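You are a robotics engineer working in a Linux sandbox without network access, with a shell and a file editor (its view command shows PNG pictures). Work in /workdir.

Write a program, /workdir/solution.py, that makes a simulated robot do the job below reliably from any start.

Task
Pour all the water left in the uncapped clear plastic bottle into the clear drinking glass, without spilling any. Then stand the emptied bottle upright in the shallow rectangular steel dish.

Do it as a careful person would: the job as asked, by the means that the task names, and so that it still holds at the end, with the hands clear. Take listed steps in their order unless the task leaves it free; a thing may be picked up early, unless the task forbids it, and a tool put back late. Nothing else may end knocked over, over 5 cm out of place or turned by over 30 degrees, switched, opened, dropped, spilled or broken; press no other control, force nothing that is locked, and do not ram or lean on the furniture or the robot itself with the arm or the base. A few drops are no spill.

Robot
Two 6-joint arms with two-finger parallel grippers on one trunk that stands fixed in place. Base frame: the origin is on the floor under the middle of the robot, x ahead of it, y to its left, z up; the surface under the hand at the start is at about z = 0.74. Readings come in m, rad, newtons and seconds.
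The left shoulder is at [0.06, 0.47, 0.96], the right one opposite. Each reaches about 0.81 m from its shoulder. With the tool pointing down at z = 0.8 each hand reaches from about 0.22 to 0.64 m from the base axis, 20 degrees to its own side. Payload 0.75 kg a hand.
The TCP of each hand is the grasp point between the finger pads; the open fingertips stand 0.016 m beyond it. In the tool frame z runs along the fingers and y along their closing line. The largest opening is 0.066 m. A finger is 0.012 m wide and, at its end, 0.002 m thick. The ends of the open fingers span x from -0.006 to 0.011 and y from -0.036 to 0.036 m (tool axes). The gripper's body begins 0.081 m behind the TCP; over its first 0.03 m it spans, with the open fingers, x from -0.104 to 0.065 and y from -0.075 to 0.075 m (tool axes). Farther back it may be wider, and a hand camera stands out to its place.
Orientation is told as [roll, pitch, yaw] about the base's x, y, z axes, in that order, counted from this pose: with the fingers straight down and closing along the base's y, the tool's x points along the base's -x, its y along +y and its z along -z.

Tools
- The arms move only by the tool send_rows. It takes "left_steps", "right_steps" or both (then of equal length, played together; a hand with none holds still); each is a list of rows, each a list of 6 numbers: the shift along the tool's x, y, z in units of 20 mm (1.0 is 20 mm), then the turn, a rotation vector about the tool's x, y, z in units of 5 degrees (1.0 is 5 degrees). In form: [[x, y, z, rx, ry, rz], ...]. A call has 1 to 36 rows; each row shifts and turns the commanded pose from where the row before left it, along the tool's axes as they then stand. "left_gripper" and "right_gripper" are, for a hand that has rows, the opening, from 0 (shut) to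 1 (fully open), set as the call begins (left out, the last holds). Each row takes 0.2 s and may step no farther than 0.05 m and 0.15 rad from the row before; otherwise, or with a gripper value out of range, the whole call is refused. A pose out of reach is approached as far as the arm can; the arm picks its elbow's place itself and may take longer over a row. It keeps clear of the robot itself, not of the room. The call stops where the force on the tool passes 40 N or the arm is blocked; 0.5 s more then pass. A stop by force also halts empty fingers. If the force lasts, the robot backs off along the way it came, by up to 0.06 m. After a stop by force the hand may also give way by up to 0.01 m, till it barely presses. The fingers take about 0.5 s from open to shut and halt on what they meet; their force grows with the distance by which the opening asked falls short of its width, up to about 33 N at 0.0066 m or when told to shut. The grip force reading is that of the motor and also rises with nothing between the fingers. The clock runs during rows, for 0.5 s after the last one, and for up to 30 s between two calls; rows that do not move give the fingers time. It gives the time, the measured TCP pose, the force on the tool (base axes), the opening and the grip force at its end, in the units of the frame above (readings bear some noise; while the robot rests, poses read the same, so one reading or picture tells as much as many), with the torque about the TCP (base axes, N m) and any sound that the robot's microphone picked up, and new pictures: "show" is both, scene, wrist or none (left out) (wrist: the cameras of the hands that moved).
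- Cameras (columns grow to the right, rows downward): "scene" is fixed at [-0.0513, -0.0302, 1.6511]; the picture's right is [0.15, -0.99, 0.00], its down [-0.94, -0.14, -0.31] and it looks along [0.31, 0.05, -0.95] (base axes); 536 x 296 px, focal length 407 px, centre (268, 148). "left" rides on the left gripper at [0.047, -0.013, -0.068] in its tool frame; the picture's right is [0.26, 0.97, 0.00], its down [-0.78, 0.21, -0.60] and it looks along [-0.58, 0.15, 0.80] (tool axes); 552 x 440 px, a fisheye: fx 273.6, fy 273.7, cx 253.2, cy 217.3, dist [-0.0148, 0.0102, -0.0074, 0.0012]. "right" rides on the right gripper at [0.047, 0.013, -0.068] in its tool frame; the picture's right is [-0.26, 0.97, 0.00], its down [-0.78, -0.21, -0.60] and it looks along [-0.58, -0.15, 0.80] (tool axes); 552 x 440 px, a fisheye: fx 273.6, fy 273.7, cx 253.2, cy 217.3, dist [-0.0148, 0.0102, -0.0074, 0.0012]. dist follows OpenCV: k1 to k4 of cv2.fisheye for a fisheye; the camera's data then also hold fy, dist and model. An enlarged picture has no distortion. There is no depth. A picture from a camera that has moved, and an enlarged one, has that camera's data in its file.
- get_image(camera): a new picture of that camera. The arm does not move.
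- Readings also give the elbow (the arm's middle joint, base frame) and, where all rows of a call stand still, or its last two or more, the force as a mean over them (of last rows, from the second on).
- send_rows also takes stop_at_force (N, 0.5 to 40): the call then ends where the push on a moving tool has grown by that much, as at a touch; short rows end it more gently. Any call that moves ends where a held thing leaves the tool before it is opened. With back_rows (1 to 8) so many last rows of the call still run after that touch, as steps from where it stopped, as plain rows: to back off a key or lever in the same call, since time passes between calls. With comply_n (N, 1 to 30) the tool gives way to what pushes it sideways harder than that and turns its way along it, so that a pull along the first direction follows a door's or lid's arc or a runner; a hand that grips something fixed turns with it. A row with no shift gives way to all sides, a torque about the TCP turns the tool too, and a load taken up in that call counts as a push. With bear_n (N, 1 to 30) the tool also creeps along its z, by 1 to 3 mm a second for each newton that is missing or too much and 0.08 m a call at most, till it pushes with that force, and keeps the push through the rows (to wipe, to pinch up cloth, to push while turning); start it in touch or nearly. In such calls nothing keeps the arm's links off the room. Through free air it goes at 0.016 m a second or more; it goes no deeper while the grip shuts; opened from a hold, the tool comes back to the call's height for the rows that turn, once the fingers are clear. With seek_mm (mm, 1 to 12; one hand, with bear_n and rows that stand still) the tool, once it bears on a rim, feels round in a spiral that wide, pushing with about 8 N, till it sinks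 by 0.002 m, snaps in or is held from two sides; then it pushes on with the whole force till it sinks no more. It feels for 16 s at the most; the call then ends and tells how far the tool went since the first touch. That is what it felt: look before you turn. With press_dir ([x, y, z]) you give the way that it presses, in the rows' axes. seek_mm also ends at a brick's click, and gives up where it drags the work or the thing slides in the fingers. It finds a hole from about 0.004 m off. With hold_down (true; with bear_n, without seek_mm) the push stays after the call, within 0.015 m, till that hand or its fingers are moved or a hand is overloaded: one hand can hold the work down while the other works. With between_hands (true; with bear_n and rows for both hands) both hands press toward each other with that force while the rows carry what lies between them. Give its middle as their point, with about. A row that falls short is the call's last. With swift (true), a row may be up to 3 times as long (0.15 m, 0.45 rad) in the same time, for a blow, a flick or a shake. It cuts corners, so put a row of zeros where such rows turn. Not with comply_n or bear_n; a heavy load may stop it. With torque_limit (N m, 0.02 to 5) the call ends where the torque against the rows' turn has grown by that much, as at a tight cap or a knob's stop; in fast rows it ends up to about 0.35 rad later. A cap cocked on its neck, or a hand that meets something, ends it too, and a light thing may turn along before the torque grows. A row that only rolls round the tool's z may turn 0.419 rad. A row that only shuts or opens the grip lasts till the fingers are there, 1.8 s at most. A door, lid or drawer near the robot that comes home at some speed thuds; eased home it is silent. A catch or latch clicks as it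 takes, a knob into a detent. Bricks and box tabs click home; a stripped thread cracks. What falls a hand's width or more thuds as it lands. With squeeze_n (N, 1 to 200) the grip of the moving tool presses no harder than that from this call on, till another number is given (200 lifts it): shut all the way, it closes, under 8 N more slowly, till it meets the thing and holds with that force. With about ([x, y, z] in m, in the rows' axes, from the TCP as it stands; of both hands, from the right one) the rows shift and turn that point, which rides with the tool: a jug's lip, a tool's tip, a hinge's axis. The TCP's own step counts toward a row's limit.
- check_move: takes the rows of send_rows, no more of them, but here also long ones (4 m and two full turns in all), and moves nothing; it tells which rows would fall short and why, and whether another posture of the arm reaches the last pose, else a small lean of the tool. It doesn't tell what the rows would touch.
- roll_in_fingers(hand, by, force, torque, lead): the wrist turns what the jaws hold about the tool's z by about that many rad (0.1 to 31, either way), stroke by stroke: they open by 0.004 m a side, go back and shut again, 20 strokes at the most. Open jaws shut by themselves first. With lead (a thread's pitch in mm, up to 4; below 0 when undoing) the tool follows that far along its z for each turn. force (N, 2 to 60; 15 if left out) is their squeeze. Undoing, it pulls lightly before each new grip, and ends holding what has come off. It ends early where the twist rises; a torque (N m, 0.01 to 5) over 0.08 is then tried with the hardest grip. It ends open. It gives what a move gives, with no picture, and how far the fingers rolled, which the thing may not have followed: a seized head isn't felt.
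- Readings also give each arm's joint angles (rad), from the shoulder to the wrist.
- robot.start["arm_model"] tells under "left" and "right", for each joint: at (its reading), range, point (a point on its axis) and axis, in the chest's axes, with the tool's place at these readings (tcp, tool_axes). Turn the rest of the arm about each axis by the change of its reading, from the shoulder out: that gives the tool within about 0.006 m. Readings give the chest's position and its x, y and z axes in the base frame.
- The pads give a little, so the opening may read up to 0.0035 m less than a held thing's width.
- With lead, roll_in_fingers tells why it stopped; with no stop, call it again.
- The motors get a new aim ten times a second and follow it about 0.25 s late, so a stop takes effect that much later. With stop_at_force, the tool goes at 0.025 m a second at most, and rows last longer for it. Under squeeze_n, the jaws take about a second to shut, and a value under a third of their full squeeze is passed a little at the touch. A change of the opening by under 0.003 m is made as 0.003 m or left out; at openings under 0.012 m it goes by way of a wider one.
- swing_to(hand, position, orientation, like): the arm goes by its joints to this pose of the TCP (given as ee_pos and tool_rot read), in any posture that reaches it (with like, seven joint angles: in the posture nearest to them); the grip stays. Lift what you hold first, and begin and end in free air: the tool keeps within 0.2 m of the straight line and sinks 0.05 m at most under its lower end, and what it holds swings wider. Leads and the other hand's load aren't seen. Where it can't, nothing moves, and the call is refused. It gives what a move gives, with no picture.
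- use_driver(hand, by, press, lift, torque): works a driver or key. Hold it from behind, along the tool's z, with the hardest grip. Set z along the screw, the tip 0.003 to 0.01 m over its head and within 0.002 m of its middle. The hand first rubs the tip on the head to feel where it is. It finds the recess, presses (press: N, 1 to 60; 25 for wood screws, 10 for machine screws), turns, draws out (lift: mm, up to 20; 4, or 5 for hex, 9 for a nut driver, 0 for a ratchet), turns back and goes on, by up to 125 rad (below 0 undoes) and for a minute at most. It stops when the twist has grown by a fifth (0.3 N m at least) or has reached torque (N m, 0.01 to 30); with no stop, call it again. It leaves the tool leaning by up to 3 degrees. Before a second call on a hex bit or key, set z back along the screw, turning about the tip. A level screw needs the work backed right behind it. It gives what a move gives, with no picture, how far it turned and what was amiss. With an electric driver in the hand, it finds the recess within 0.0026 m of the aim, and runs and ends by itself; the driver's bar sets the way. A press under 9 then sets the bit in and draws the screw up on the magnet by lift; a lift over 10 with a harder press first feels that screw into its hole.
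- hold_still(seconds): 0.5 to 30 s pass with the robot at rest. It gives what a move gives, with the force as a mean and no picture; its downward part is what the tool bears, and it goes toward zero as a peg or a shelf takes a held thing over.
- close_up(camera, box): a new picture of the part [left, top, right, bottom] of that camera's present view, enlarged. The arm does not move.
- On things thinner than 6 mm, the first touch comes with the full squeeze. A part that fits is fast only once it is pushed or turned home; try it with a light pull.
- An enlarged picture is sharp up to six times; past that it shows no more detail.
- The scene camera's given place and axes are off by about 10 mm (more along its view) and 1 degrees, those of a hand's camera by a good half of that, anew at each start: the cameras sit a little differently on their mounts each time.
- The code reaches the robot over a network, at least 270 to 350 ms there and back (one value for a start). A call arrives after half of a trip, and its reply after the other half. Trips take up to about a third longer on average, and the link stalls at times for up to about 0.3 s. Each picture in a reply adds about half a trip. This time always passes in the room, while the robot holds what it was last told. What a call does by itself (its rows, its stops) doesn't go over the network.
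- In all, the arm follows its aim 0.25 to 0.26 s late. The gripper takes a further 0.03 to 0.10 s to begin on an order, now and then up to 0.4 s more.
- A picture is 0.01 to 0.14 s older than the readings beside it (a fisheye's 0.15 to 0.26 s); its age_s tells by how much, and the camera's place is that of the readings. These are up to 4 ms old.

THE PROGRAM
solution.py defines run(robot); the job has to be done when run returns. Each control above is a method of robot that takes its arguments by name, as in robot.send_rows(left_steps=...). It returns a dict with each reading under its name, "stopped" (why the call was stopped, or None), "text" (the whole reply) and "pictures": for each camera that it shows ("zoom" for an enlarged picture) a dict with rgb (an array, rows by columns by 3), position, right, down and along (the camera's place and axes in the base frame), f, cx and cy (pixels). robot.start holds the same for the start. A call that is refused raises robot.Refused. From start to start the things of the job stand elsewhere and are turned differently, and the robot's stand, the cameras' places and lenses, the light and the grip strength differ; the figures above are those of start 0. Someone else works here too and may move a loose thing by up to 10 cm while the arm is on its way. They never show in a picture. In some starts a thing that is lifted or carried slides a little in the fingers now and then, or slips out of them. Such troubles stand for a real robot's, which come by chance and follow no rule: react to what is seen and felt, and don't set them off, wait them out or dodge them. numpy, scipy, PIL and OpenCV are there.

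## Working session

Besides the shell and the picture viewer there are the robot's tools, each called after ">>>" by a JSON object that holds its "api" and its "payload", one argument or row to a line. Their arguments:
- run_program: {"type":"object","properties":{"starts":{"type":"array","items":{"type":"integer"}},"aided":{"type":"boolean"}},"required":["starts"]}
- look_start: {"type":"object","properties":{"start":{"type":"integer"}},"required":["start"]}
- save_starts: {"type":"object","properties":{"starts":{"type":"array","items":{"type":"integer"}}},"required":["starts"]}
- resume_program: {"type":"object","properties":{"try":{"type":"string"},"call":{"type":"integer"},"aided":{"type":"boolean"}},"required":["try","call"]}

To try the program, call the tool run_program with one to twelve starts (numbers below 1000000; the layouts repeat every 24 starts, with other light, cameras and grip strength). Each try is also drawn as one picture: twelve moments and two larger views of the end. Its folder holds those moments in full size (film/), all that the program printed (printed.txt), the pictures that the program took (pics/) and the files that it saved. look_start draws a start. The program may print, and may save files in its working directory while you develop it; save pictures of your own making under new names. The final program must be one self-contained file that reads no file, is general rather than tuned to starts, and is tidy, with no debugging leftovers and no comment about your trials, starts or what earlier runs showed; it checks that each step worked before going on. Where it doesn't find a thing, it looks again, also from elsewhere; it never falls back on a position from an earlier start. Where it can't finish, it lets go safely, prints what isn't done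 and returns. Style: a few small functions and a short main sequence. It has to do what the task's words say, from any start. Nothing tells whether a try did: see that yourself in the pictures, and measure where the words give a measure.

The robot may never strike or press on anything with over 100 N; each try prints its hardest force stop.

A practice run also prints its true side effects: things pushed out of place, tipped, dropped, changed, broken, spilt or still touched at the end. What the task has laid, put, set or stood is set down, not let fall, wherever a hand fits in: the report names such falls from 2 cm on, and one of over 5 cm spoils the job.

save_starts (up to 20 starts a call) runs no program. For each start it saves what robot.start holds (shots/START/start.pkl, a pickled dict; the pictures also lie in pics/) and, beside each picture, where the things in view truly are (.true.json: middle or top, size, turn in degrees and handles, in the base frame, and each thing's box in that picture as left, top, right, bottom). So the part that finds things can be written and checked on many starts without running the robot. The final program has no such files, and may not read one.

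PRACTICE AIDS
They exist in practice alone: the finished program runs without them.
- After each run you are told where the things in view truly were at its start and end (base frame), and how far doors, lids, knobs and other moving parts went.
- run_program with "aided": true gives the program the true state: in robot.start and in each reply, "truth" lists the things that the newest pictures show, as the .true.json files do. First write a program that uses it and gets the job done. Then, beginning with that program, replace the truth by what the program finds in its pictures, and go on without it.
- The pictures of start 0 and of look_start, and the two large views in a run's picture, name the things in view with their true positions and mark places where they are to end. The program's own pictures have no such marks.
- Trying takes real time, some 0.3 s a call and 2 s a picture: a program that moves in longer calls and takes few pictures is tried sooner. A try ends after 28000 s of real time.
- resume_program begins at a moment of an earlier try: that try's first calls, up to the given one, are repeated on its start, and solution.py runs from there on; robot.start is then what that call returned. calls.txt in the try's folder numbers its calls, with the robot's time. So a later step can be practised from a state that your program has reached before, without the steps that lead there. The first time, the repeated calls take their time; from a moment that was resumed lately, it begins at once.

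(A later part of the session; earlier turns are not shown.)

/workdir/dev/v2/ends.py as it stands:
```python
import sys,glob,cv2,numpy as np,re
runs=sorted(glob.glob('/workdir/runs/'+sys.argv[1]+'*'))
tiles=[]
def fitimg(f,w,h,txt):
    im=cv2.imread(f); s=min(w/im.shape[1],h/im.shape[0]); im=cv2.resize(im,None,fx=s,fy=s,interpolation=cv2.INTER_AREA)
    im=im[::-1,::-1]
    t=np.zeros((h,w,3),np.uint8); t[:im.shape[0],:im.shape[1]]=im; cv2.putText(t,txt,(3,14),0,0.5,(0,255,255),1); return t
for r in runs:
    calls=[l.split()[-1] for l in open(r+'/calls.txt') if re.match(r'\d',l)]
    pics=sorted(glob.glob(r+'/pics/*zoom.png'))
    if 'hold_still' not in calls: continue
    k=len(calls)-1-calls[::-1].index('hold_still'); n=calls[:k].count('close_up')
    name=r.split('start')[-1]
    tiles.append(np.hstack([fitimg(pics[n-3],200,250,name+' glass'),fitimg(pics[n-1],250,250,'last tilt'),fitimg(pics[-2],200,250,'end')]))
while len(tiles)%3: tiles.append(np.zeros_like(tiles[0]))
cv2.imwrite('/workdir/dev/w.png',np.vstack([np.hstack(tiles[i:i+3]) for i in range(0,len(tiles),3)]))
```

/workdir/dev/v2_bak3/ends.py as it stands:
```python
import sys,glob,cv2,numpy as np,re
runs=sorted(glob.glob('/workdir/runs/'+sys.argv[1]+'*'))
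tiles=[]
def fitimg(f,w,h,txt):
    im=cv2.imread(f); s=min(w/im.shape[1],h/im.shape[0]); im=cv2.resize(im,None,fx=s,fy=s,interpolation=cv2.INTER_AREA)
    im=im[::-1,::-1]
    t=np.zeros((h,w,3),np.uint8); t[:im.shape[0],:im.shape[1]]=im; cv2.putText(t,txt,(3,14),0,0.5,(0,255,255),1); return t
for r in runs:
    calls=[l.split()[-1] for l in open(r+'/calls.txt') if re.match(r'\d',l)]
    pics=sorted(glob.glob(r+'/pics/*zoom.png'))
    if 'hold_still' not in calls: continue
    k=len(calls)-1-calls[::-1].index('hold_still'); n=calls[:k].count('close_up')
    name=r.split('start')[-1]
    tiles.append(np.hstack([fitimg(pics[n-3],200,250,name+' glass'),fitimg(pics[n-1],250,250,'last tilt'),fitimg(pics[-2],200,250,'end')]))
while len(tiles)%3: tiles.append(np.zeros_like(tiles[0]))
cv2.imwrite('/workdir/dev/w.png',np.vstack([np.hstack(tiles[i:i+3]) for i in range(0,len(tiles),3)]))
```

>>> {"api": "run_program", "payload": {
  "starts": [6000,6001,6002,6003,6004,6005,6006,6007,6008,6009,6010,6011]
}}

```text
start 6000: the program ran to its end; ended at 214 s after 115 calls; force stops 0; side effects: none; picture: runs/044_start6000/film.png
truly, at the start (base frame, m): water bottle middle [0.234, 0.071, 0.846], turned 26.0 degrees; tumbler middle [0.38, 0.137, 0.786], turned 155.0 degrees; steel parts dish top [0.256, -0.107, 0.742], turned -5.0 degrees; steel parts dish middle [0.256, -0.107, 0.75], turned -5.0 degrees; checker step key middle [0.512, -0.138, 0.759], slid to -0.0 (shut 0.0, open 0.002); throttle stick middle [0.568, 0.147, 0.806], turned to -26.0 degrees (shut -26.0, open 26.0); kitchen scale tare button middle [0.479, 0.285, 0.759], slid to -0.0 (shut 0.0, open 0.002); cell checker middle [0.53, -0.11, 0.749], turned -90.0 degrees; elevator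 stick middle [0.582, 0.053, 0.81], turned to 0.0 degrees (shut 0.0, open 26.0); radio transmitter middle [0.584, 0.1, 0.768], turned -90.0 degrees; rudder gimbal middle [0.582, 0.147, 0.777], turned to 0.0 degrees (shut 0.0, open 26.0); aileron gimbal middle [0.582, 0.053, 0.777], turned to 0.0 degrees (shut 0.0, open 26.0); checker lead middle [0.599, -0.15, 0.743]; lid middle [0.35, 0.45, 0.746], turned -90.0 degrees; kitchen scale middle [0.565, 0.34, 0.749], turned -90.0 degrees; three-cell battery pack middle [0.528, -0.345, 0.754], turned -76.0 degrees
truly, at the end (base frame, m): water bottle middle [0.258, -0.111, 0.849], turned 29.0 degrees; tumbler middle [0.38, 0.137, 0.786], turned 155.0 degrees; steel parts dish top [0.256, -0.107, 0.742], turned -5.0 degrees; steel parts dish middle [0.256, -0.107, 0.75], turned -5.0 degrees; checker step key middle [0.512, -0.138, 0.759], slid to -0.0 (shut 0.0, open 0.002); cell checker middle [0.53, -0.11, 0.749], turned -90.0 degrees; elevator stick middle [0.582, 0.053, 0.81], turned to 0.0 degrees (shut 0.0, open 26.0); aileron gimbal middle [0.582, 0.053, 0.777], turned to 0.0 degrees (shut 0.0, open 26.0)
truly, parts that move: checker step key slides from 0 (shut) to 2 (open) mm: -0 at the start, -0 to -0 on the way, -0 at the end; throttle stick turns from -26 (shut) to 26 (open) degrees: -26 at the start, -26 to -26 on the way, -26 at the end; kitchen scale tare button slides from 0 (shut) to 2 (open) mm: -0 at the start, -0 to -0 on the way, -0 at the end; elevator stick turns from 0 (shut) to 26 (open) degrees: 0 at the start, 0 to 0 on the way, 0 at the end; rudder gimbal turns from 0 (shut) to 26 (open) degrees: 0 at the start, 0 to 0 on the way, 0 at the end; aileron gimbal turns from 0 (shut) to 26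 (open) degrees: 0 at the start, 0 to 0 on the way, 0 at the end; steel box latch turns from 0 (shut) to 110 (open) degrees: -0 at the start, -0 to -0 on the way, -0 at the end; transmitter power switch slides from 0 (shut) to 10 (open) mm: 0 at the start, 0 to 0 on the way, 0 at the end

start 6001: the program ran to its end; ended at 294 s after 154 calls; force stops 0; side effects: none; picture: runs/044_start6001/film.png
truly, at the start (base frame, m): water bottle middle [0.285, 0.097, 0.846], turned -37.0 degrees; tumbler middle [0.365, 0.346, 0.786], turned -41.0 degrees; steel parts dish top [0.464, -0.115, 0.742], turned -53.0 degrees; kitchen scale tare button middle [0.529, 0.285, 0.759], slid to -0.0 (shut 0.0, open 0.002); lid middle [0.4, 0.45, 0.746], turned -90.0 degrees; throttle stick middle [0.618, 0.147, 0.806], turned to -26.0 degrees (shut -26.0, open 26.0); steel parts dish middle [0.464, -0.115, 0.75], turned -53.0 degrees; rudder gimbal middle [0.632, 0.147, 0.777], turned to 0.0 degrees (shut 0.0, open 26.0); radio transmitter middle [0.634, 0.1, 0.768], turned -90.0 degrees; kitchen scale middle [0.615, 0.34, 0.749], turned -90.0 degrees; elevator stick middle [0.632, 0.053, 0.81], turned to 0.0 degrees (shut 0.0, open 26.0); checker step key middle [0.562, -0.138, 0.759], slid to -0.0 (shut 0.0, open 0.002); aileron gimbal middle [0.632, 0.053, 0.777], turned to 0.0 degrees (shut 0.0, open 26.0); cell checker middle [0.58, -0.11, 0.749], turned -90.0 degrees
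truly, at the end (base frame, m): water bottle middle [0.467, -0.114, 0.849], turned -74.0 degrees; tumbler middle [0.365, 0.346, 0.786], turned -41.0 degrees; steel parts dish top [0.464, -0.115, 0.742], turned -53.0 degrees; steel parts dish middle [0.464, -0.115, 0.75], turned -53.0 degrees; throttle stick middle [0.618, 0.147, 0.806], turned to -26.0 degrees (shut -26.0, open 26.0); transmitter power switch middle [0.592, 0.105, 0.79], slid to 0.0 (shut 0.0, open 0.01); checker step key middle [0.562, -0.138, 0.759], slid to -0.0 (shut 0.0, open 0.002); elevator stick middle [0.632, 0.053, 0.81], turned to 0.0 degrees (shut 0.0, open 26.0); cell checker middle [0.58, -0.11, 0.749], turned -90.0 degrees; rudder gimbal middle [0.632, 0.147, 0.777], turned to 0.0 degrees (shut 0.0, open 26.0); radio transmitter middle [0.634, 0.1, 0.768], turned -90.0 degrees; aileron gimbal middle [0.632, 0.053, 0.777], turned to 0.0 degrees (shut 0.0, open 26.0); motor hold switch middle [0.678, 0.034, 0.804], turned to 18.0 degrees (shut -18.0, open 18.0); kitchen scale tare button middle [0.529, 0.285, 0.759], slid to -0.0 (shut 0.0, open 0.002); checker lead middle [0.649, -0.15, 0.743]; three-cell battery pack middle [0.578, -0.346, 0.754], turned -76.0 degrees
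truly, parts that move: kitchen scale tare button slides from 0 (shut) to 2 (open) mm: -0 at the start, -0 to -0 on the way, -0 at the end; throttle stick turns from -26 (shut) to 26 (open) degrees: -26 at the start, -26 to -26 on the way, -26 at the end; rudder gimbal turns from 0 (shut) to 26 (open) degrees: 0 at the start, 0 to 0 on the way, 0 at the end; elevator stick turns from 0 (shut) to 26 (open) degrees: 0 at the start, 0 to 0 on the way, 0 at the end; checker step key slides from 0 (shut) to 2 (open) mm: -0 at the start, -0 to -0 on the way, -0 at the end; aileron gimbal turns from 0 (shut) to 26 (open) degrees: 0 at the start, 0 to 0 on the way, 0 at the end; steel box latch turns from 0 (shut) to 110 (open) degrees: -0 at the start, -0 to -0 on the way, -0 at the end; steel box lid turns from 0 (shut) to 100 (open) degrees: -0 at the start, -0 to -0 on the way, -0 at the end

start 6002: the program ran to its end; ended at 232 s after 125 calls; force stops 0; side effects: none; picture: runs/044_start6002/film.png
truly, at the start (base frame, m): water bottle middle [0.299, 0.05, 0.846], turned -165.0 degrees; tumbler middle [0.374, 0.336, 0.786], turned 60.0 degrees; steel parts dish top [0.282, -0.091, 0.742], turned 16.0 degrees; steel parts dish middle [0.282, -0.091, 0.75], turned 16.0 degrees; checker step key middle [0.512, -0.088, 0.759], slid to -0.0 (shut 0.0, open 0.002); kitchen scale tare button middle [0.479, 0.335, 0.759], slid to -0.0 (shut 0.0, open 0.002); cell checker middle [0.53, -0.06, 0.749], turned -90.0 degrees; lid middle [0.35, 0.5, 0.746], turned -90.0 degrees; kitchen scale middle [0.565, 0.39, 0.749], turned -90.0 degrees; checker lead middle [0.599, -0.1, 0.743]; aileron gimbal middle [0.582, 0.103, 0.777], turned to 0.0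 degrees (shut 0.0, open 26.0); three-cell battery pack middle [0.528, -0.296, 0.754], turned -76.0 degrees; rudder gimbal middle [0.582, 0.197, 0.777], turned to 0.0 degrees (shut 0.0, open 26.0); radio transmitter middle [0.584, 0.15, 0.768], turned -90.0 degrees; checker plug middle [0.629, -0.156, 0.745], turned 175.0 degrees; cross screwdriver middle [0.575, 0.555, 0.755], turned -2.0 degrees
truly, at the end (base frame, m): water bottle middle [0.283, -0.096, 0.849], turned -171.0 degrees; tumbler middle [0.374, 0.336, 0.786], turned 60.0 degrees; steel parts dish top [0.282, -0.091, 0.742], turned 16.0 degrees; steel parts dish middle [0.282, -0.091, 0.75], turned 16.0 degrees; checker step key middle [0.512, -0.088, 0.759], slid to -0.0 (shut 0.0, open 0.002); cell checker middle [0.53, -0.06, 0.749], turned -90.0 degrees
truly, parts that move: checker step key slides from 0 (shut) to 2 (open) mm: -0 at the start, -0 to -0 on the way, -0 at the end; kitchen scale tare button slides from 0 (shut) to 2 (open) mm: -0 at the start, -0 to -0 on the way, -0 at the end; aileron gimbal turns from 0 (shut) to 26 (open) degrees: 0 at the start, 0 to 0 on the way, 0 at the end; rudder gimbal turns from 0 (shut) to 26 (open) degrees: 0 at the start, 0 to 0 on the way, 0 at the end; steel box latch turns from 0 (shut) to 110 (open) degrees: -0 at the start, -0 to -0 on the way, -0 at the end; steel box lid turns from 0 (shut) to 100 (open) degrees: -0 at the start, -0 to -0 on the way, -0 at the end; throttle stick turns from -26 (shut) to 26 (open) degrees: -26 at the start, -26 to -26 on the way, -26 at the end; transmitter power switch slides from 0 (shut) to 10 (open) mm: 0 at the start, 0 to 0 on the way, 0 at the end

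start 6003: the program ran to its end; ended at 220 s after 110 calls; force stops 0; side effects: none; picture: runs/044_start6003/film.png
truly, at the start (base frame, m): water bottle middle [0.405, 0.115, 0.846], turned 62.0 degrees; tumbler middle [0.337, 0.29, 0.786], turned 93.0 degrees; steel parts dish top [0.295, -0.092, 0.742], turned -60.0 degrees; steel parts dish middle [0.295, -0.092, 0.75], turned -60.0 degrees; checker step key middle [0.512, -0.088, 0.759], slid to -0.0 (shut 0.0, open 0.002); cell checker middle [0.53, -0.06, 0.749], turned -90.0 degrees; kitchen scale tare button middle [0.479, 0.335, 0.759], slid to -0.0 (shut 0.0, open 0.002); aileron gimbal middle [0.582, 0.103, 0.777], turned to 0.0 degrees (shut 0.0, open 26.0); lid middle [0.35, 0.5, 0.746], turned -90.0 degrees; checker lead middle [0.599, -0.1, 0.743]; kitchen scale middle [0.565, 0.39, 0.749], turned -90.0 degrees; radio transmitter middle [0.584, 0.15, 0.768], turned -90.0 degrees; three-cell battery pack middle [0.528, -0.296, 0.754], turned -76.0 degrees; checker plug middle [0.629, -0.156, 0.745], turned 175.0 degrees; steel box latch middle [0.695, 0.28, 0.817], turned to -0.0 degrees (shut 0.0, open 110.0); four-cell battery pack middle [0.6, -0.281, 0.754], turned -99.0 degrees
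truly, at the end (base frame, m): water bottle middle [0.294, -0.087, 0.849], turned 41.0 degrees; tumbler middle [0.337, 0.29, 0.786], turned 93.0 degrees; steel parts dish top [0.295, -0.092, 0.742], turned -60.0 degrees; steel parts dish middle [0.295, -0.092, 0.75], turned -60.0 degrees; checker step key middle [0.512, -0.088, 0.759], slid to -0.0 (shut 0.0, open 0.002); cell checker middle [0.53, -0.06, 0.749], turned -90.0 degrees; aileron gimbal middle [0.582, 0.103, 0.777], turned to 0.0 degrees (shut 0.0, open 26.0); checker lead middle [0.599, -0.1, 0.743]; radio transmitter middle [0.584, 0.15, 0.768], turned -90.0 degrees; three-cell battery pack middle [0.528, -0.296, 0.754], turned -76.0 degrees
truly, parts that move: checker step key slides from 0 (shut) to 2 (open) mm: -0 at the start, -0 to -0 on the way, -0 at the end; kitchen scale tare button slides from 0 (shut) to 2 (open) mm: -0 at the start, -0 to -0 on the way, -0 at the end; aileron gimbal turns from 0 (shut) to 26 (open) degrees: 0 at the start, 0 to 0 on the way, 0 at the end; steel box latch turns from 0 (shut) to 110 (open) degrees: -0 at the start, -0 to -0 on the way, -0 at the end; steel box lid turns from 0 (shut) to 100 (open) degrees: -0 at the start, -0 to -0 on the way, -0 at the end; transmitter power switch slides from 0 (shut) to 10 (open) mm: 0 at the start, 0 to 0 on the way, 0 at the end; throttle stick turns from -26 (shut) to 26 (open) degrees: -26 at the start, -26 to -26 on the way, -26 at the end; rudder gimbal turns from 0 (shut) to 26 (open) degrees: 0 at the start, 0 to 0 on the way, 0 at the end

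start 6004: the program ran to its end; ended at 297 s after 156 calls; force stops 0; side effects: none; picture: runs/044_start6004/film.png
truly, at the start (base frame, m): water bottle middle [0.284, -0.064, 0.846], turned 16.0 degrees; tumbler middle [0.326, 0.22, 0.786], turned 84.0 degrees; steel parts dish top [0.461, -0.149, 0.742], turned -125.0 degrees; steel parts dish middle [0.461, -0.149, 0.75], turned -125.0 degrees; kitchen scale tare button middle [0.529, 0.235, 0.759], slid to -0.0 (shut 0.0, open 0.002); lid middle [0.4, 0.4, 0.746], turned -90.0 degrees; rudder gimbal middle [0.632, 0.097, 0.777], turned to 0.0 degrees (shut 0.0, open 26.0); radio transmitter middle [0.634, 0.05, 0.768], turned -90.0 degrees; elevator stick middle [0.632, 0.003, 0.81], turned to 0.0 degrees (shut 0.0, open 26.0); cell checker middle [0.58, -0.16, 0.749], turned -90.0 degrees
truly, at the end (base frame, m): water bottle middle [0.464, -0.148, 0.849], turned -34.0 degrees; tumbler middle [0.326, 0.22, 0.786], turned 84.0 degrees; steel parts dish top [0.461, -0.149, 0.742], turned -125.0 degrees; steel parts dish middle [0.461, -0.149, 0.75], turned -125.0 degrees; checker step key middle [0.562, -0.188, 0.759], slid to -0.0 (shut 0.0, open 0.002); throttle stick middle [0.618, 0.097, 0.806], turned to -26.0 degrees (shut -26.0, open 26.0); transmitter power switch middle [0.592, 0.055, 0.79], slid to 0.0 (shut 0.0, open 0.01); cell checker middle [0.58, -0.16, 0.749], turned -90.0 degrees; elevator stick middle [0.632, 0.003, 0.81], turned to 0.0 degrees (shut 0.0, open 26.0); rudder gimbal middle [0.632, 0.097, 0.777], turned to 0.0 degrees (shut 0.0, open 26.0); radio transmitter middle [0.634, 0.05, 0.768], turned -90.0 degrees; aileron gimbal middle [0.632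, 0.003, 0.777], turned to 0.0 degrees (shut 0.0, open 26.0); motor hold switch middle [0.678, -0.016, 0.804], turned to 18.0 degrees (shut -18.0, open 18.0); checker lead middle [0.649, -0.2, 0.743]; three-cell battery pack middle [0.578, -0.395, 0.754], turned -76.0 degrees; kitchen scale tare button middle [0.529, 0.235, 0.759], slid to -0.0 (shut 0.0, open 0.002)
truly, parts that move: kitchen scale tare button slides from 0 (shut) to 2 (open) mm: -0 at the start, -0 to -0 on the way, -0 at the end; rudder gimbal turns from 0 (shut) to 26 (open) degrees: 0 at the start, 0 to 0 on the way, 0 at the end; elevator stick turns from 0 (shut) to 26 (open) degrees: 0 at the start, 0 to 0 on the way, 0 at the end; transmitter power switch slides from 0 (shut) to 10 (open) mm: 0 at the start, 0 to 0 on the way, 0 at the end; aileron gimbal turns from 0 (shut) to 26 (open) degrees: 0 at the start, 0 to 0 on the way, 0 at the end; steel box latch turns from 0 (shut) to 110 (open) degrees: -0 at the start, -0 to -0 on the way, -0 at the end; steel box lid turns from 0 (shut) to 100 (open) degrees: -0 at the start, -0 to -0 on the way, -0 at the end; tester knob turns from -120 (shut) to 120 (open) degrees: 0 at the start, 0 to 0 on the way, 0 at the end

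start 6005: the program ran to its end; ended at 245 s after 122 calls; force stops 0; side effects: none; picture: runs/044_start6005/film.png
truly, at the start (base frame, m): water bottle middle [0.345, 0.07, 0.846], turned -142.0 degrees; tumbler middle [0.412, 0.368, 0.786], turned -103.0 degrees; steel parts dish top [0.293, -0.1, 0.742], turned 161.0 degrees; steel parts dish middle [0.293, -0.1, 0.75], turned 161.0 degrees; lid middle [0.4, 0.45, 0.746], turned -90.0 degrees; kitchen scale tare button middle [0.529, 0.285, 0.759], slid to -0.0 (shut 0.0, open 0.002); kitchen scale middle [0.615, 0.34, 0.749], turned -90.0 degrees; cross screwdriver middle [0.625, 0.505, 0.755], turned -2.0 degrees; steel box latch middle [0.745, 0.23, 0.817], turned to -0.0 degrees (shut 0.0, open 110.0); elevator stick middle [0.632, 0.053, 0.81], turned to 0.0 degrees (shut 0.0, open 26.0); nut driver middle [0.635, 0.552, 0.755], turned 0.0 degrees; radio transmitter middle [0.634, 0.1, 0.768], turned -90.0 degrees; cell checker middle [0.58, -0.11, 0.749], turned -90.0 degrees; aileron gimbal middle [0.632, 0.053, 0.777], turned to 0.0 degrees (shut 0.0, open 26.0)
truly, at the end (base frame, m): water bottle middle [0.298, -0.101, 0.849], turned -157.0 degrees; tumbler middle [0.412, 0.368, 0.786], turned -103.0 degrees; steel parts dish top [0.293, -0.1, 0.742], turned 161.0 degrees; steel parts dish middle [0.293, -0.1, 0.75], turned 161.0 degrees; checker step key middle [0.562, -0.138, 0.759], slid to -0.0 (shut 0.0, open 0.002); cell checker middle [0.58, -0.11, 0.749], turned -90.0 degrees; elevator stick middle [0.632, 0.053, 0.81], turned to 0.0 degrees (shut 0.0, open 26.0)
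truly, parts that move: kitchen scale tare button slides from 0 (shut) to 2 (open) mm: -0 at the start, -0 to -0 on the way, -0 at the end; steel box latch turns from 0 (shut) to 110 (open) degrees: -0 at the start, -0 to -0 on the way, -0 at the end; elevator stick turns from 0 (shut) to 26 (open) degrees: 0 at the start, 0 to 0 on the way, 0 at the end; aileron gimbal turns from 0 (shut) to 26 (open) degrees: 0 at the start, 0 to 0 on the way, 0 at the end; checker step key slides from 0 (shut) to 2 (open) mm: -0 at the start, -0 to -0 on the way, -0 at the end; steel box lid turns from 0 (shut) to 100 (open) degrees: -0 at the start, -0 to -0 on the way, -0 at the end; transmitter power switch slides from 0 (shut) to 10 (open) mm: 0 at the start, 0 to 0 on the way, 0 at the end; throttle stick turns from -26 (shut) to 26 (open) degrees: -26 at the start, -26 to -26 on the way, -26 at the end

start 6006: the program ran to its end; ended at 242 s after 126 calls; force stops 0; side effects: none; picture: runs/044_start6006/film.png
truly, at the start (base frame, m): water bottle middle [0.3, -0.057, 0.846], turned -17.0 degrees; tumbler middle [0.249, 0.08, 0.786], turned 6.0 degrees; steel parts dish top [0.258, -0.24, 0.742], turned -157.0 degrees; elevator stick middle [0.582, 0.003, 0.81], turned to 0.0 degrees (shut 0.0, open 26.0); radio transmitter middle [0.584, 0.05, 0.768], turned -90.0 degrees; aileron gimbal middle [0.582, 0.003, 0.777], turned to 0.0 degrees (shut 0.0, open 26.0); steel parts dish middle [0.258, -0.24, 0.75], turned -157.0 degrees; rudder gimbal middle [0.582, 0.097, 0.777], turned to 0.0 degrees (shut 0.0, open 26.0); kitchen scale tare button middle [0.479, 0.235, 0.759], slid to -0.0 (shut 0.0, open 0.002); cell checker middle [0.53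, -0.16, 0.749], turned -90.0 degrees
truly, at the end (base frame, m): water bottle middle [0.265, -0.242, 0.849], turned -27.0 degrees; tumbler middle [0.249, 0.08, 0.786], turned 6.0 degrees; steel parts dish top [0.259, -0.24, 0.742], turned -157.0 degrees; steel parts dish middle [0.259, -0.24, 0.75], turned -157.0 degrees; three-cell battery pack middle [0.528, -0.396, 0.754], turned -76.0 degrees; cell checker middle [0.53, -0.16, 0.749], turned -90.0 degrees; transmitter power switch middle [0.542, 0.055, 0.79], slid to 0.0 (shut 0.0, open 0.01)
truly, parts that move: elevator stick turns from 0 (shut) to 26 (open) degrees: 0 at the start, 0 to 0 on the way, 0 at the end; aileron gimbal turns from 0 (shut) to 26 (open) degrees: 0 at the start, 0 to 0 on the way, 0 at the end; rudder gimbal turns from 0 (shut) to 26 (open) degrees: 0 at the start, 0 to 0 on the way, 0 at the end; kitchen scale tare button slides from 0 (shut) to 2 (open) mm: -0 at the start, -0 to -0 on the way, -0 at the end; steel box latch turns from 0 (shut) to 110 (open) degrees: -0 at the start, -0 to -0 on the way, -0 at the end; throttle stick turns from -26 (shut) to 26 (open) degrees: -26 at the start, -26 to -26 on the way, -26 at the end; transmitter power switch slides from 0 (shut) to 10 (open) mm: 0 at the start, 0 to 0 on the way, 0 at the end; left case latch turns from 0 (shut) to 146 (open) degrees: 146 at the start, 146 to 146 on the way, 146 at the end

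start 6007: the program ran to its end; ended at 212 s after 112 calls; force stops 0; side effects: none; picture: runs/044_start6007/film.png
truly, at the start (base frame, m): water bottle middle [0.325, 0.094, 0.846], turned 8.0 degrees; tumbler middle [0.467, 0.166, 0.786], turned -180.0 degrees; steel parts dish top [0.447, -0.113, 0.742], turned -36.0 degrees; steel parts dish middle [0.447, -0.113, 0.75], turned -36.0 degrees; cell checker middle [0.58, -0.11, 0.749], turned -90.0 degrees; aileron gimbal middle [0.632, 0.053, 0.777], turned to 0.0 degrees (shut 0.0, open 26.0); kitchen scale tare button middle [0.529, 0.285, 0.759], slid to -0.0 (shut 0.0, open 0.002); radio transmitter middle [0.634, 0.1, 0.768], turned -90.0 degrees; checker lead middle [0.649, -0.15, 0.743]; three-cell battery pack middle [0.578, -0.345, 0.754], turned -76.0 degrees
truly, at the end (base frame, m): water bottle middle [0.45, -0.112, 0.849], turned 25.0 degrees; tumbler middle [0.467, 0.166, 0.786], turned -180.0 degrees; steel parts dish top [0.447, -0.113, 0.742], turned -36.0 degrees; steel parts dish middle [0.447, -0.113, 0.75], turned -36.0 degrees; checker step key middle [0.562, -0.138, 0.759], slid to -0.0 (shut 0.0, open 0.002); cell checker middle [0.58, -0.11, 0.749], turned -90.0 degrees; aileron gimbal middle [0.632, 0.053, 0.777], turned to 0.0 degrees (shut 0.0, open 26.0); radio transmitter middle [0.634, 0.1, 0.768], turned -90.0 degrees; three-cell battery pack middle [0.578, -0.345, 0.754], turned -76.0 degrees; checker lead middle [0.649, -0.15, 0.743]; rudder gimbal middle [0.632, 0.147, 0.777], turned to 0.0 degrees (shut 0.0, open 26.0); four-cell battery pack middle [0.65, -0.33, 0.754], turned -99.0 degrees; checker plug middle [0.679, -0.206, 0.745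], turned 175.0 degrees; servo horn middle [0.757, 0.022, 0.781], turned to 22.0 degrees (shut -70.0, open 70.0)
truly, parts that move: aileron gimbal turns from 0 (shut) to 26 (open) degrees: 0 at the start, 0 to 0 on the way, 0 at the end; kitchen scale tare button slides from 0 (shut) to 2 (open) mm: -0 at the start, -0 to -0 on the way, -0 at the end; transmitter power switch slides from 0 (shut) to 10 (open) mm: 0 at the start, 0 to 0 on the way, 0 at the end; rudder gimbal turns from 0 (shut) to 26 (open) degrees: 0 at the start, 0 to 0 on the way, 0 at the end; checker step key slides from 0 (shut) to 2 (open) mm: -0 at the start, -0 to -0 on the way, -0 at the end; steel box latch turns from 0 (shut) to 110 (open) degrees: -0 at the start, -0 to -0 on the way, -0 at the end; servo horn turns from -70 (shut) to 70 (open) degrees: 22 at the start, 22 to 22 on the way, 22 at the end; steel box lid turns from 0 (shut) to 100 (open) degrees: -0 at the start, -0 to -0 on the way, -0 at the end

start 6008: the program ran to its end; ended at 305 s after 156 calls; force stops 0; side effects: none; picture: runs/044_start6008/film.png
truly, at the start (base frame, m): water bottle middle [0.251, -0.052, 0.846], turned 120.0 degrees; tumbler middle [0.376, 0.183, 0.786], turned 127.0 degrees; steel parts dish top [0.423, -0.14, 0.742], turned -79.0 degrees; steel parts dish middle [0.423, -0.14, 0.75], turned -79.0 degrees; kitchen scale tare button middle [0.479, 0.285, 0.759], slid to -0.0 (shut 0.0, open 0.002); cell checker middle [0.53, -0.11, 0.749], turned -90.0 degrees; elevator stick middle [0.582, 0.053, 0.81], turned to 0.0 degrees (shut 0.0, open 26.0); radio transmitter middle [0.584, 0.1, 0.768], turned -90.0 degrees; rudder gimbal middle [0.582, 0.147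, 0.777], turned to 0.0 degrees (shut 0.0, open 26.0); aileron gimbal middle [0.582, 0.053, 0.777], turned to 0.0 degrees (shut 0.0, open 26.0); three-cell battery pack middle [0.528, -0.345, 0.754], turned -76.0 degrees; checker lead middle [0.599, -0.15, 0.743]; lid middle [0.35, 0.45, 0.746], turned -90.0 degrees; kitchen scale middle [0.565, 0.34, 0.749], turned -90.0 degrees; checker plug middle [0.629, -0.206, 0.745], turned 175.0 degrees; four-cell battery pack middle [0.6, -0.33, 0.754], turned -99.0 degrees
truly, at the end (base frame, m): water bottle middle [0.424, -0.14, 0.849], turned 70.0 degrees; tumbler middle [0.376, 0.183, 0.786], turned 127.0 degrees; steel parts dish top [0.423, -0.14, 0.742], turned -79.0 degrees; steel parts dish middle [0.423, -0.14, 0.75], turned -79.0 degrees; checker step key middle [0.512, -0.138, 0.759], slid to -0.0 (shut 0.0, open 0.002); throttle stick middle [0.568, 0.147, 0.806], turned to -26.0 degrees (shut -26.0, open 26.0); elevator stick middle [0.582, 0.053, 0.81], turned to 0.0 degrees (shut 0.0, open 26.0); transmitter power switch middle [0.542, 0.105, 0.79], slid to 0.0 (shut 0.0, open 0.01); cell checker middle [0.53, -0.11, 0.749], turned -90.0 degrees; motor hold switch middle [0.628, 0.034, 0.804], turned to 18.0 degrees (shut -18.0, open 18.0); aileron gimbal middle [0.582, 0.053, 0.777], turned to 0.0 degrees (shut 0.0, open 26.0); rudder gimbal middle [0.582, 0.147, 0.777], turned to 0.0 degrees (shut 0.0, open 26.0); radio transmitter middle [0.584, 0.1, 0.768], turned -90.0 degrees; three-cell battery pack middle [0.528, -0.345, 0.754], turned -76.0 degrees; checker lead middle [0.599, -0.15, 0.743]; checker plug middle [0.629, -0.206, 0.745], turned 175.0 degrees
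truly, parts that move: kitchen scale tare button slides from 0 (shut) to 2 (open) mm: -0 at the start, -0 to -0 on the way, -0 at the end; elevator stick turns from 0 (shut) to 26 (open) degrees: 0 at the start, 0 to 0 on the way, 0 at the end; rudder gimbal turns from 0 (shut) to 26 (open) degrees: 0 at the start, 0 to 0 on the way, 0 at the end; aileron gimbal turns from 0 (shut) to 26 (open) degrees: 0 at the start, 0 to 0 on the way, 0 at the end; steel box latch turns from 0 (shut) to 110 (open) degrees: -0 at the start, -0 to -0 on the way, -0 at the end; throttle stick turns from -26 (shut) to 26 (open) degrees: -26 at the start, -26 to -26 on the way, -26 at the end; transmitter power switch slides from 0 (shut) to 10 (open) mm: 0 at the start, 0 to 0 on the way, 0 at the end; steel box lid turns from 0 (shut) to 100 (open) degrees: -0 at the start, -0 to -0 on the way, -0 at the end

start 6009: the program ran to its end; ended at 222 s after 116 calls; force stops 0; side effects: none; picture: runs/044_start6009/film.png
truly, at the start (base frame, m): water bottle middle [0.274, 0.013, 0.846], turned 156.0 degrees; tumbler middle [0.405, 0.105, 0.786], turned 129.0 degrees; steel parts dish top [0.285, -0.162, 0.742], turned -104.0 degrees; steel parts dish middle [0.285, -0.162, 0.75], turned -104.0 degrees; kitchen scale tare button middle [0.529, 0.235, 0.759], slid to -0.0 (shut 0.0, open 0.002); throttle stick middle [0.618, 0.097, 0.806], turned to -26.0 degrees (shut -26.0, open 26.0); lid middle [0.4, 0.4, 0.746], turned -90.0 degrees; rudder gimbal middle [0.632, 0.097, 0.777], turned to 0.0 degrees (shut 0.0, open 26.0); radio transmitter middle [0.634, 0.05, 0.768], turned -90.0 degrees; elevator stick middle [0.632, 0.003, 0.81], turned to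 0.0 degrees (shut 0.0, open 26.0); kitchen scale middle [0.615, 0.29, 0.749], turned -90.0 degrees; aileron gimbal middle [0.632, 0.003, 0.777], turned to 0.0 degrees (shut 0.0, open 26.0)
truly, at the end (base frame, m): water bottle middle [0.283, -0.163, 0.849], turned 150.0 degrees; tumbler middle [0.405, 0.105, 0.786], turned 129.0 degrees; steel parts dish top [0.285, -0.162, 0.742], turned -104.0 degrees; steel parts dish middle [0.285, -0.162, 0.75], turned -104.0 degrees; checker step key middle [0.562, -0.188, 0.759], slid to -0.0 (shut 0.0, open 0.002)
truly, parts that move: kitchen scale tare button slides from 0 (shut) to 2 (open) mm: -0 at the start, -0 to -0 on the way, -0 at the end; throttle stick turns from -26 (shut) to 26 (open) degrees: -26 at the start, -26 to -26 on the way, -26 at the end; rudder gimbal turns from 0 (shut) to 26 (open) degrees: 0 at the start, 0 to 0 on the way, 0 at the end; elevator stick turns from 0 (shut) to 26 (open) degrees: 0 at the start, 0 to 0 on the way, 0 at the end; aileron gimbal turns from 0 (shut) to 26 (open) degrees: 0 at the start, 0 to 0 on the way, 0 at the end; checker step key slides from 0 (shut) to 2 (open) mm: -0 at the start, -0 to -0 on the way, -0 at the end; steel box latch turns from 0 (shut) to 110 (open) degrees: -0 at the start, -0 to -0 on the way, -0 at the end; steel box lid turns from 0 (shut) to 100 (open) degrees: -0 at the start, -0 to -0 on the way, -0 at the end

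start 6010: the program ran to its end; ended at 229 s after 115 calls; force stops 0; side effects: none; picture: runs/044_start6010/film.png
truly, at the start (base frame, m): water bottle middle [0.504, 0.051, 0.846], turned -114.0 degrees; tumbler middle [0.339, 0.272, 0.786], turned 17.0 degrees; steel parts dish top [0.342, -0.166, 0.742], turned 13.0 degrees; steel parts dish middle [0.342, -0.166, 0.75], turned 13.0 degrees
truly, at the end (base frame, m): water bottle middle [0.342, -0.166, 0.849], turned -125.0 degrees; tumbler middle [0.339, 0.272, 0.786], turned 17.0 degrees; steel parts dish top [0.342, -0.166, 0.742], turned 13.0 degrees; steel parts dish middle [0.342, -0.166, 0.75], turned 13.0 degrees; cell checker middle [0.63, -0.11, 0.749], turned -90.0 degrees
truly, parts that move: kitchen scale tare button slides from 0 (shut) to 2 (open) mm: -0 at the start, -0 to -0 on the way, -0 at the end; elevator stick turns from 0 (shut) to 26 (open) degrees: 0 at the start, 0 to 0 on the way, 0 at the end; rudder gimbal turns from 0 (shut) to 26 (open) degrees: 0 at the start, 0 to 0 on the way, 0 at the end; aileron gimbal turns from 0 (shut) to 26 (open) degrees: 0 at the start, 0 to 0 on the way, 0 at the end; steel box latch turns from 0 (shut) to 110 (open) degrees: -0 at the start, -0 to -0 on the way, -0 at the end; transmitter power switch slides from 0 (shut) to 10 (open) mm: 0 at the start, 0 to 0 on the way, 0 at the end; motor hold switch turns from -18 (shut) to 18 (open) degrees: 18 at the start, 18 to 18 on the way, 18 at the end; servo horn turns from -70 (shut) to 70 (open) degrees: 22 at the start, 22 to 22 on the way, 22 at the end

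start 6011: the program ran to its end; ended at 215 s after 113 calls; force stops 0; side effects: none; picture: runs/044_start6011/film.png
truly, at the start (base frame, m): water bottle middle [0.344, 0.044, 0.846], turned -101.0 degrees; tumbler middle [0.407, 0.161, 0.786], turned -96.0 degrees; steel parts dish top [0.425, -0.112, 0.742], turned 130.0 degrees; steel parts dish middle [0.425, -0.112, 0.75], turned 130.0 degrees; kitchen scale tare button middle [0.579, 0.285, 0.759], slid to -0.0 (shut 0.0, open 0.002); lid middle [0.45, 0.45, 0.746], turned -90.0 degrees; throttle stick middle [0.668, 0.147, 0.806], turned to -26.0 degrees (shut -26.0, open 26.0); rudder gimbal middle [0.682, 0.147, 0.777], turned to 0.0 degrees (shut 0.0, open 26.0); radio transmitter middle [0.684, 0.1, 0.768], turned -90.0 degrees; cell checker middle [0.63, -0.11, 0.749], turned -90.0 degrees; elevator stick middle [0.682, 0.053, 0.81], turned to 0.0 degrees (shut 0.0, open 26.0); kitchen scale middle [0.665, 0.34, 0.749], turned -90.0 degrees; aileron gimbal middle [0.682, 0.053, 0.777], turned to 0.0 degrees (shut 0.0, open 26.0)
truly, at the end (base frame, m): water bottle middle [0.424, -0.116, 0.849], turned -103.0 degrees; tumbler middle [0.407, 0.161, 0.786], turned -96.0 degrees; steel parts dish top [0.425, -0.112, 0.742], turned 130.0 degrees; steel parts dish middle [0.425, -0.112, 0.75], turned 130.0 degrees; checker step key middle [0.612, -0.138, 0.759], slid to -0.0 (shut 0.0, open 0.002); cell checker middle [0.63, -0.11, 0.749], turned -90.0 degrees; elevator stick middle [0.682, 0.053, 0.81], turned to 0.0 degrees (shut 0.0, open 26.0); three-cell battery pack middle [0.628, -0.345, 0.754], turned -76.0 degrees; aileron gimbal middle [0.682, 0.053, 0.777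], turned to 0.0 degrees (shut 0.0, open 26.0); throttle stick middle [0.668, 0.147, 0.806], turned to -26.0 degrees (shut -26.0, open 26.0); radio transmitter middle [0.684, 0.1, 0.768], turned -90.0 degrees
truly, parts that move: kitchen scale tare button slides from 0 (shut) to 2 (open) mm: -0 at the start, -0 to -0 on the way, -0 at the end; throttle stick turns from -26 (shut) to 26 (open) degrees: -26 at the start, -26 to -26 on the way, -26 at the end; rudder gimbal turns from 0 (shut) to 26 (open) degrees: 0 at the start, 0 to 0 on the way, 0 at the end; elevator stick turns from 0 (shut) to 26 (open) degrees: 0 at the start, 0 to 0 on the way, 0 at the end; aileron gimbal turns from 0 (shut) to 26 (open) degrees: 0 at the start, 0 to 0 on the way, 0 at the end; checker step key slides from 0 (shut) to 2 (open) mm: -0 at the start, -0 to -0 on the way, -0 at the end; steel box latch turns from 0 (shut) to 110 (open) degrees: -0 at the start, -0 to -0 on the way, -0 at the end; steel box lid turns from 0 (shut) to 100 (open) degrees: -0 at the start, -0 to -0 on the way, -0 at the end
```

```bash
cd /workdir/dev/v2; python ends.py 044; wc -c /workdir/runs/044*/printed.txt | tail -1; for r in /workdir/runs/044*; do echo -n "$(basename $r) hold:$(grep -c hold_still $r/calls.txt) "; done
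```

```text
0 total
044_start6000 hold:1 044_start6001 hold:1 044_start6002 hold:1 044_start6003 hold:1 044_start6004 hold:1 044_start6005 hold:1 044_start6006 hold:1 044_start6007 hold:1 044_start6008 hold:1 044_start6009 hold:1 044_start6010 hold:1 044_start6011 hold:1 
```

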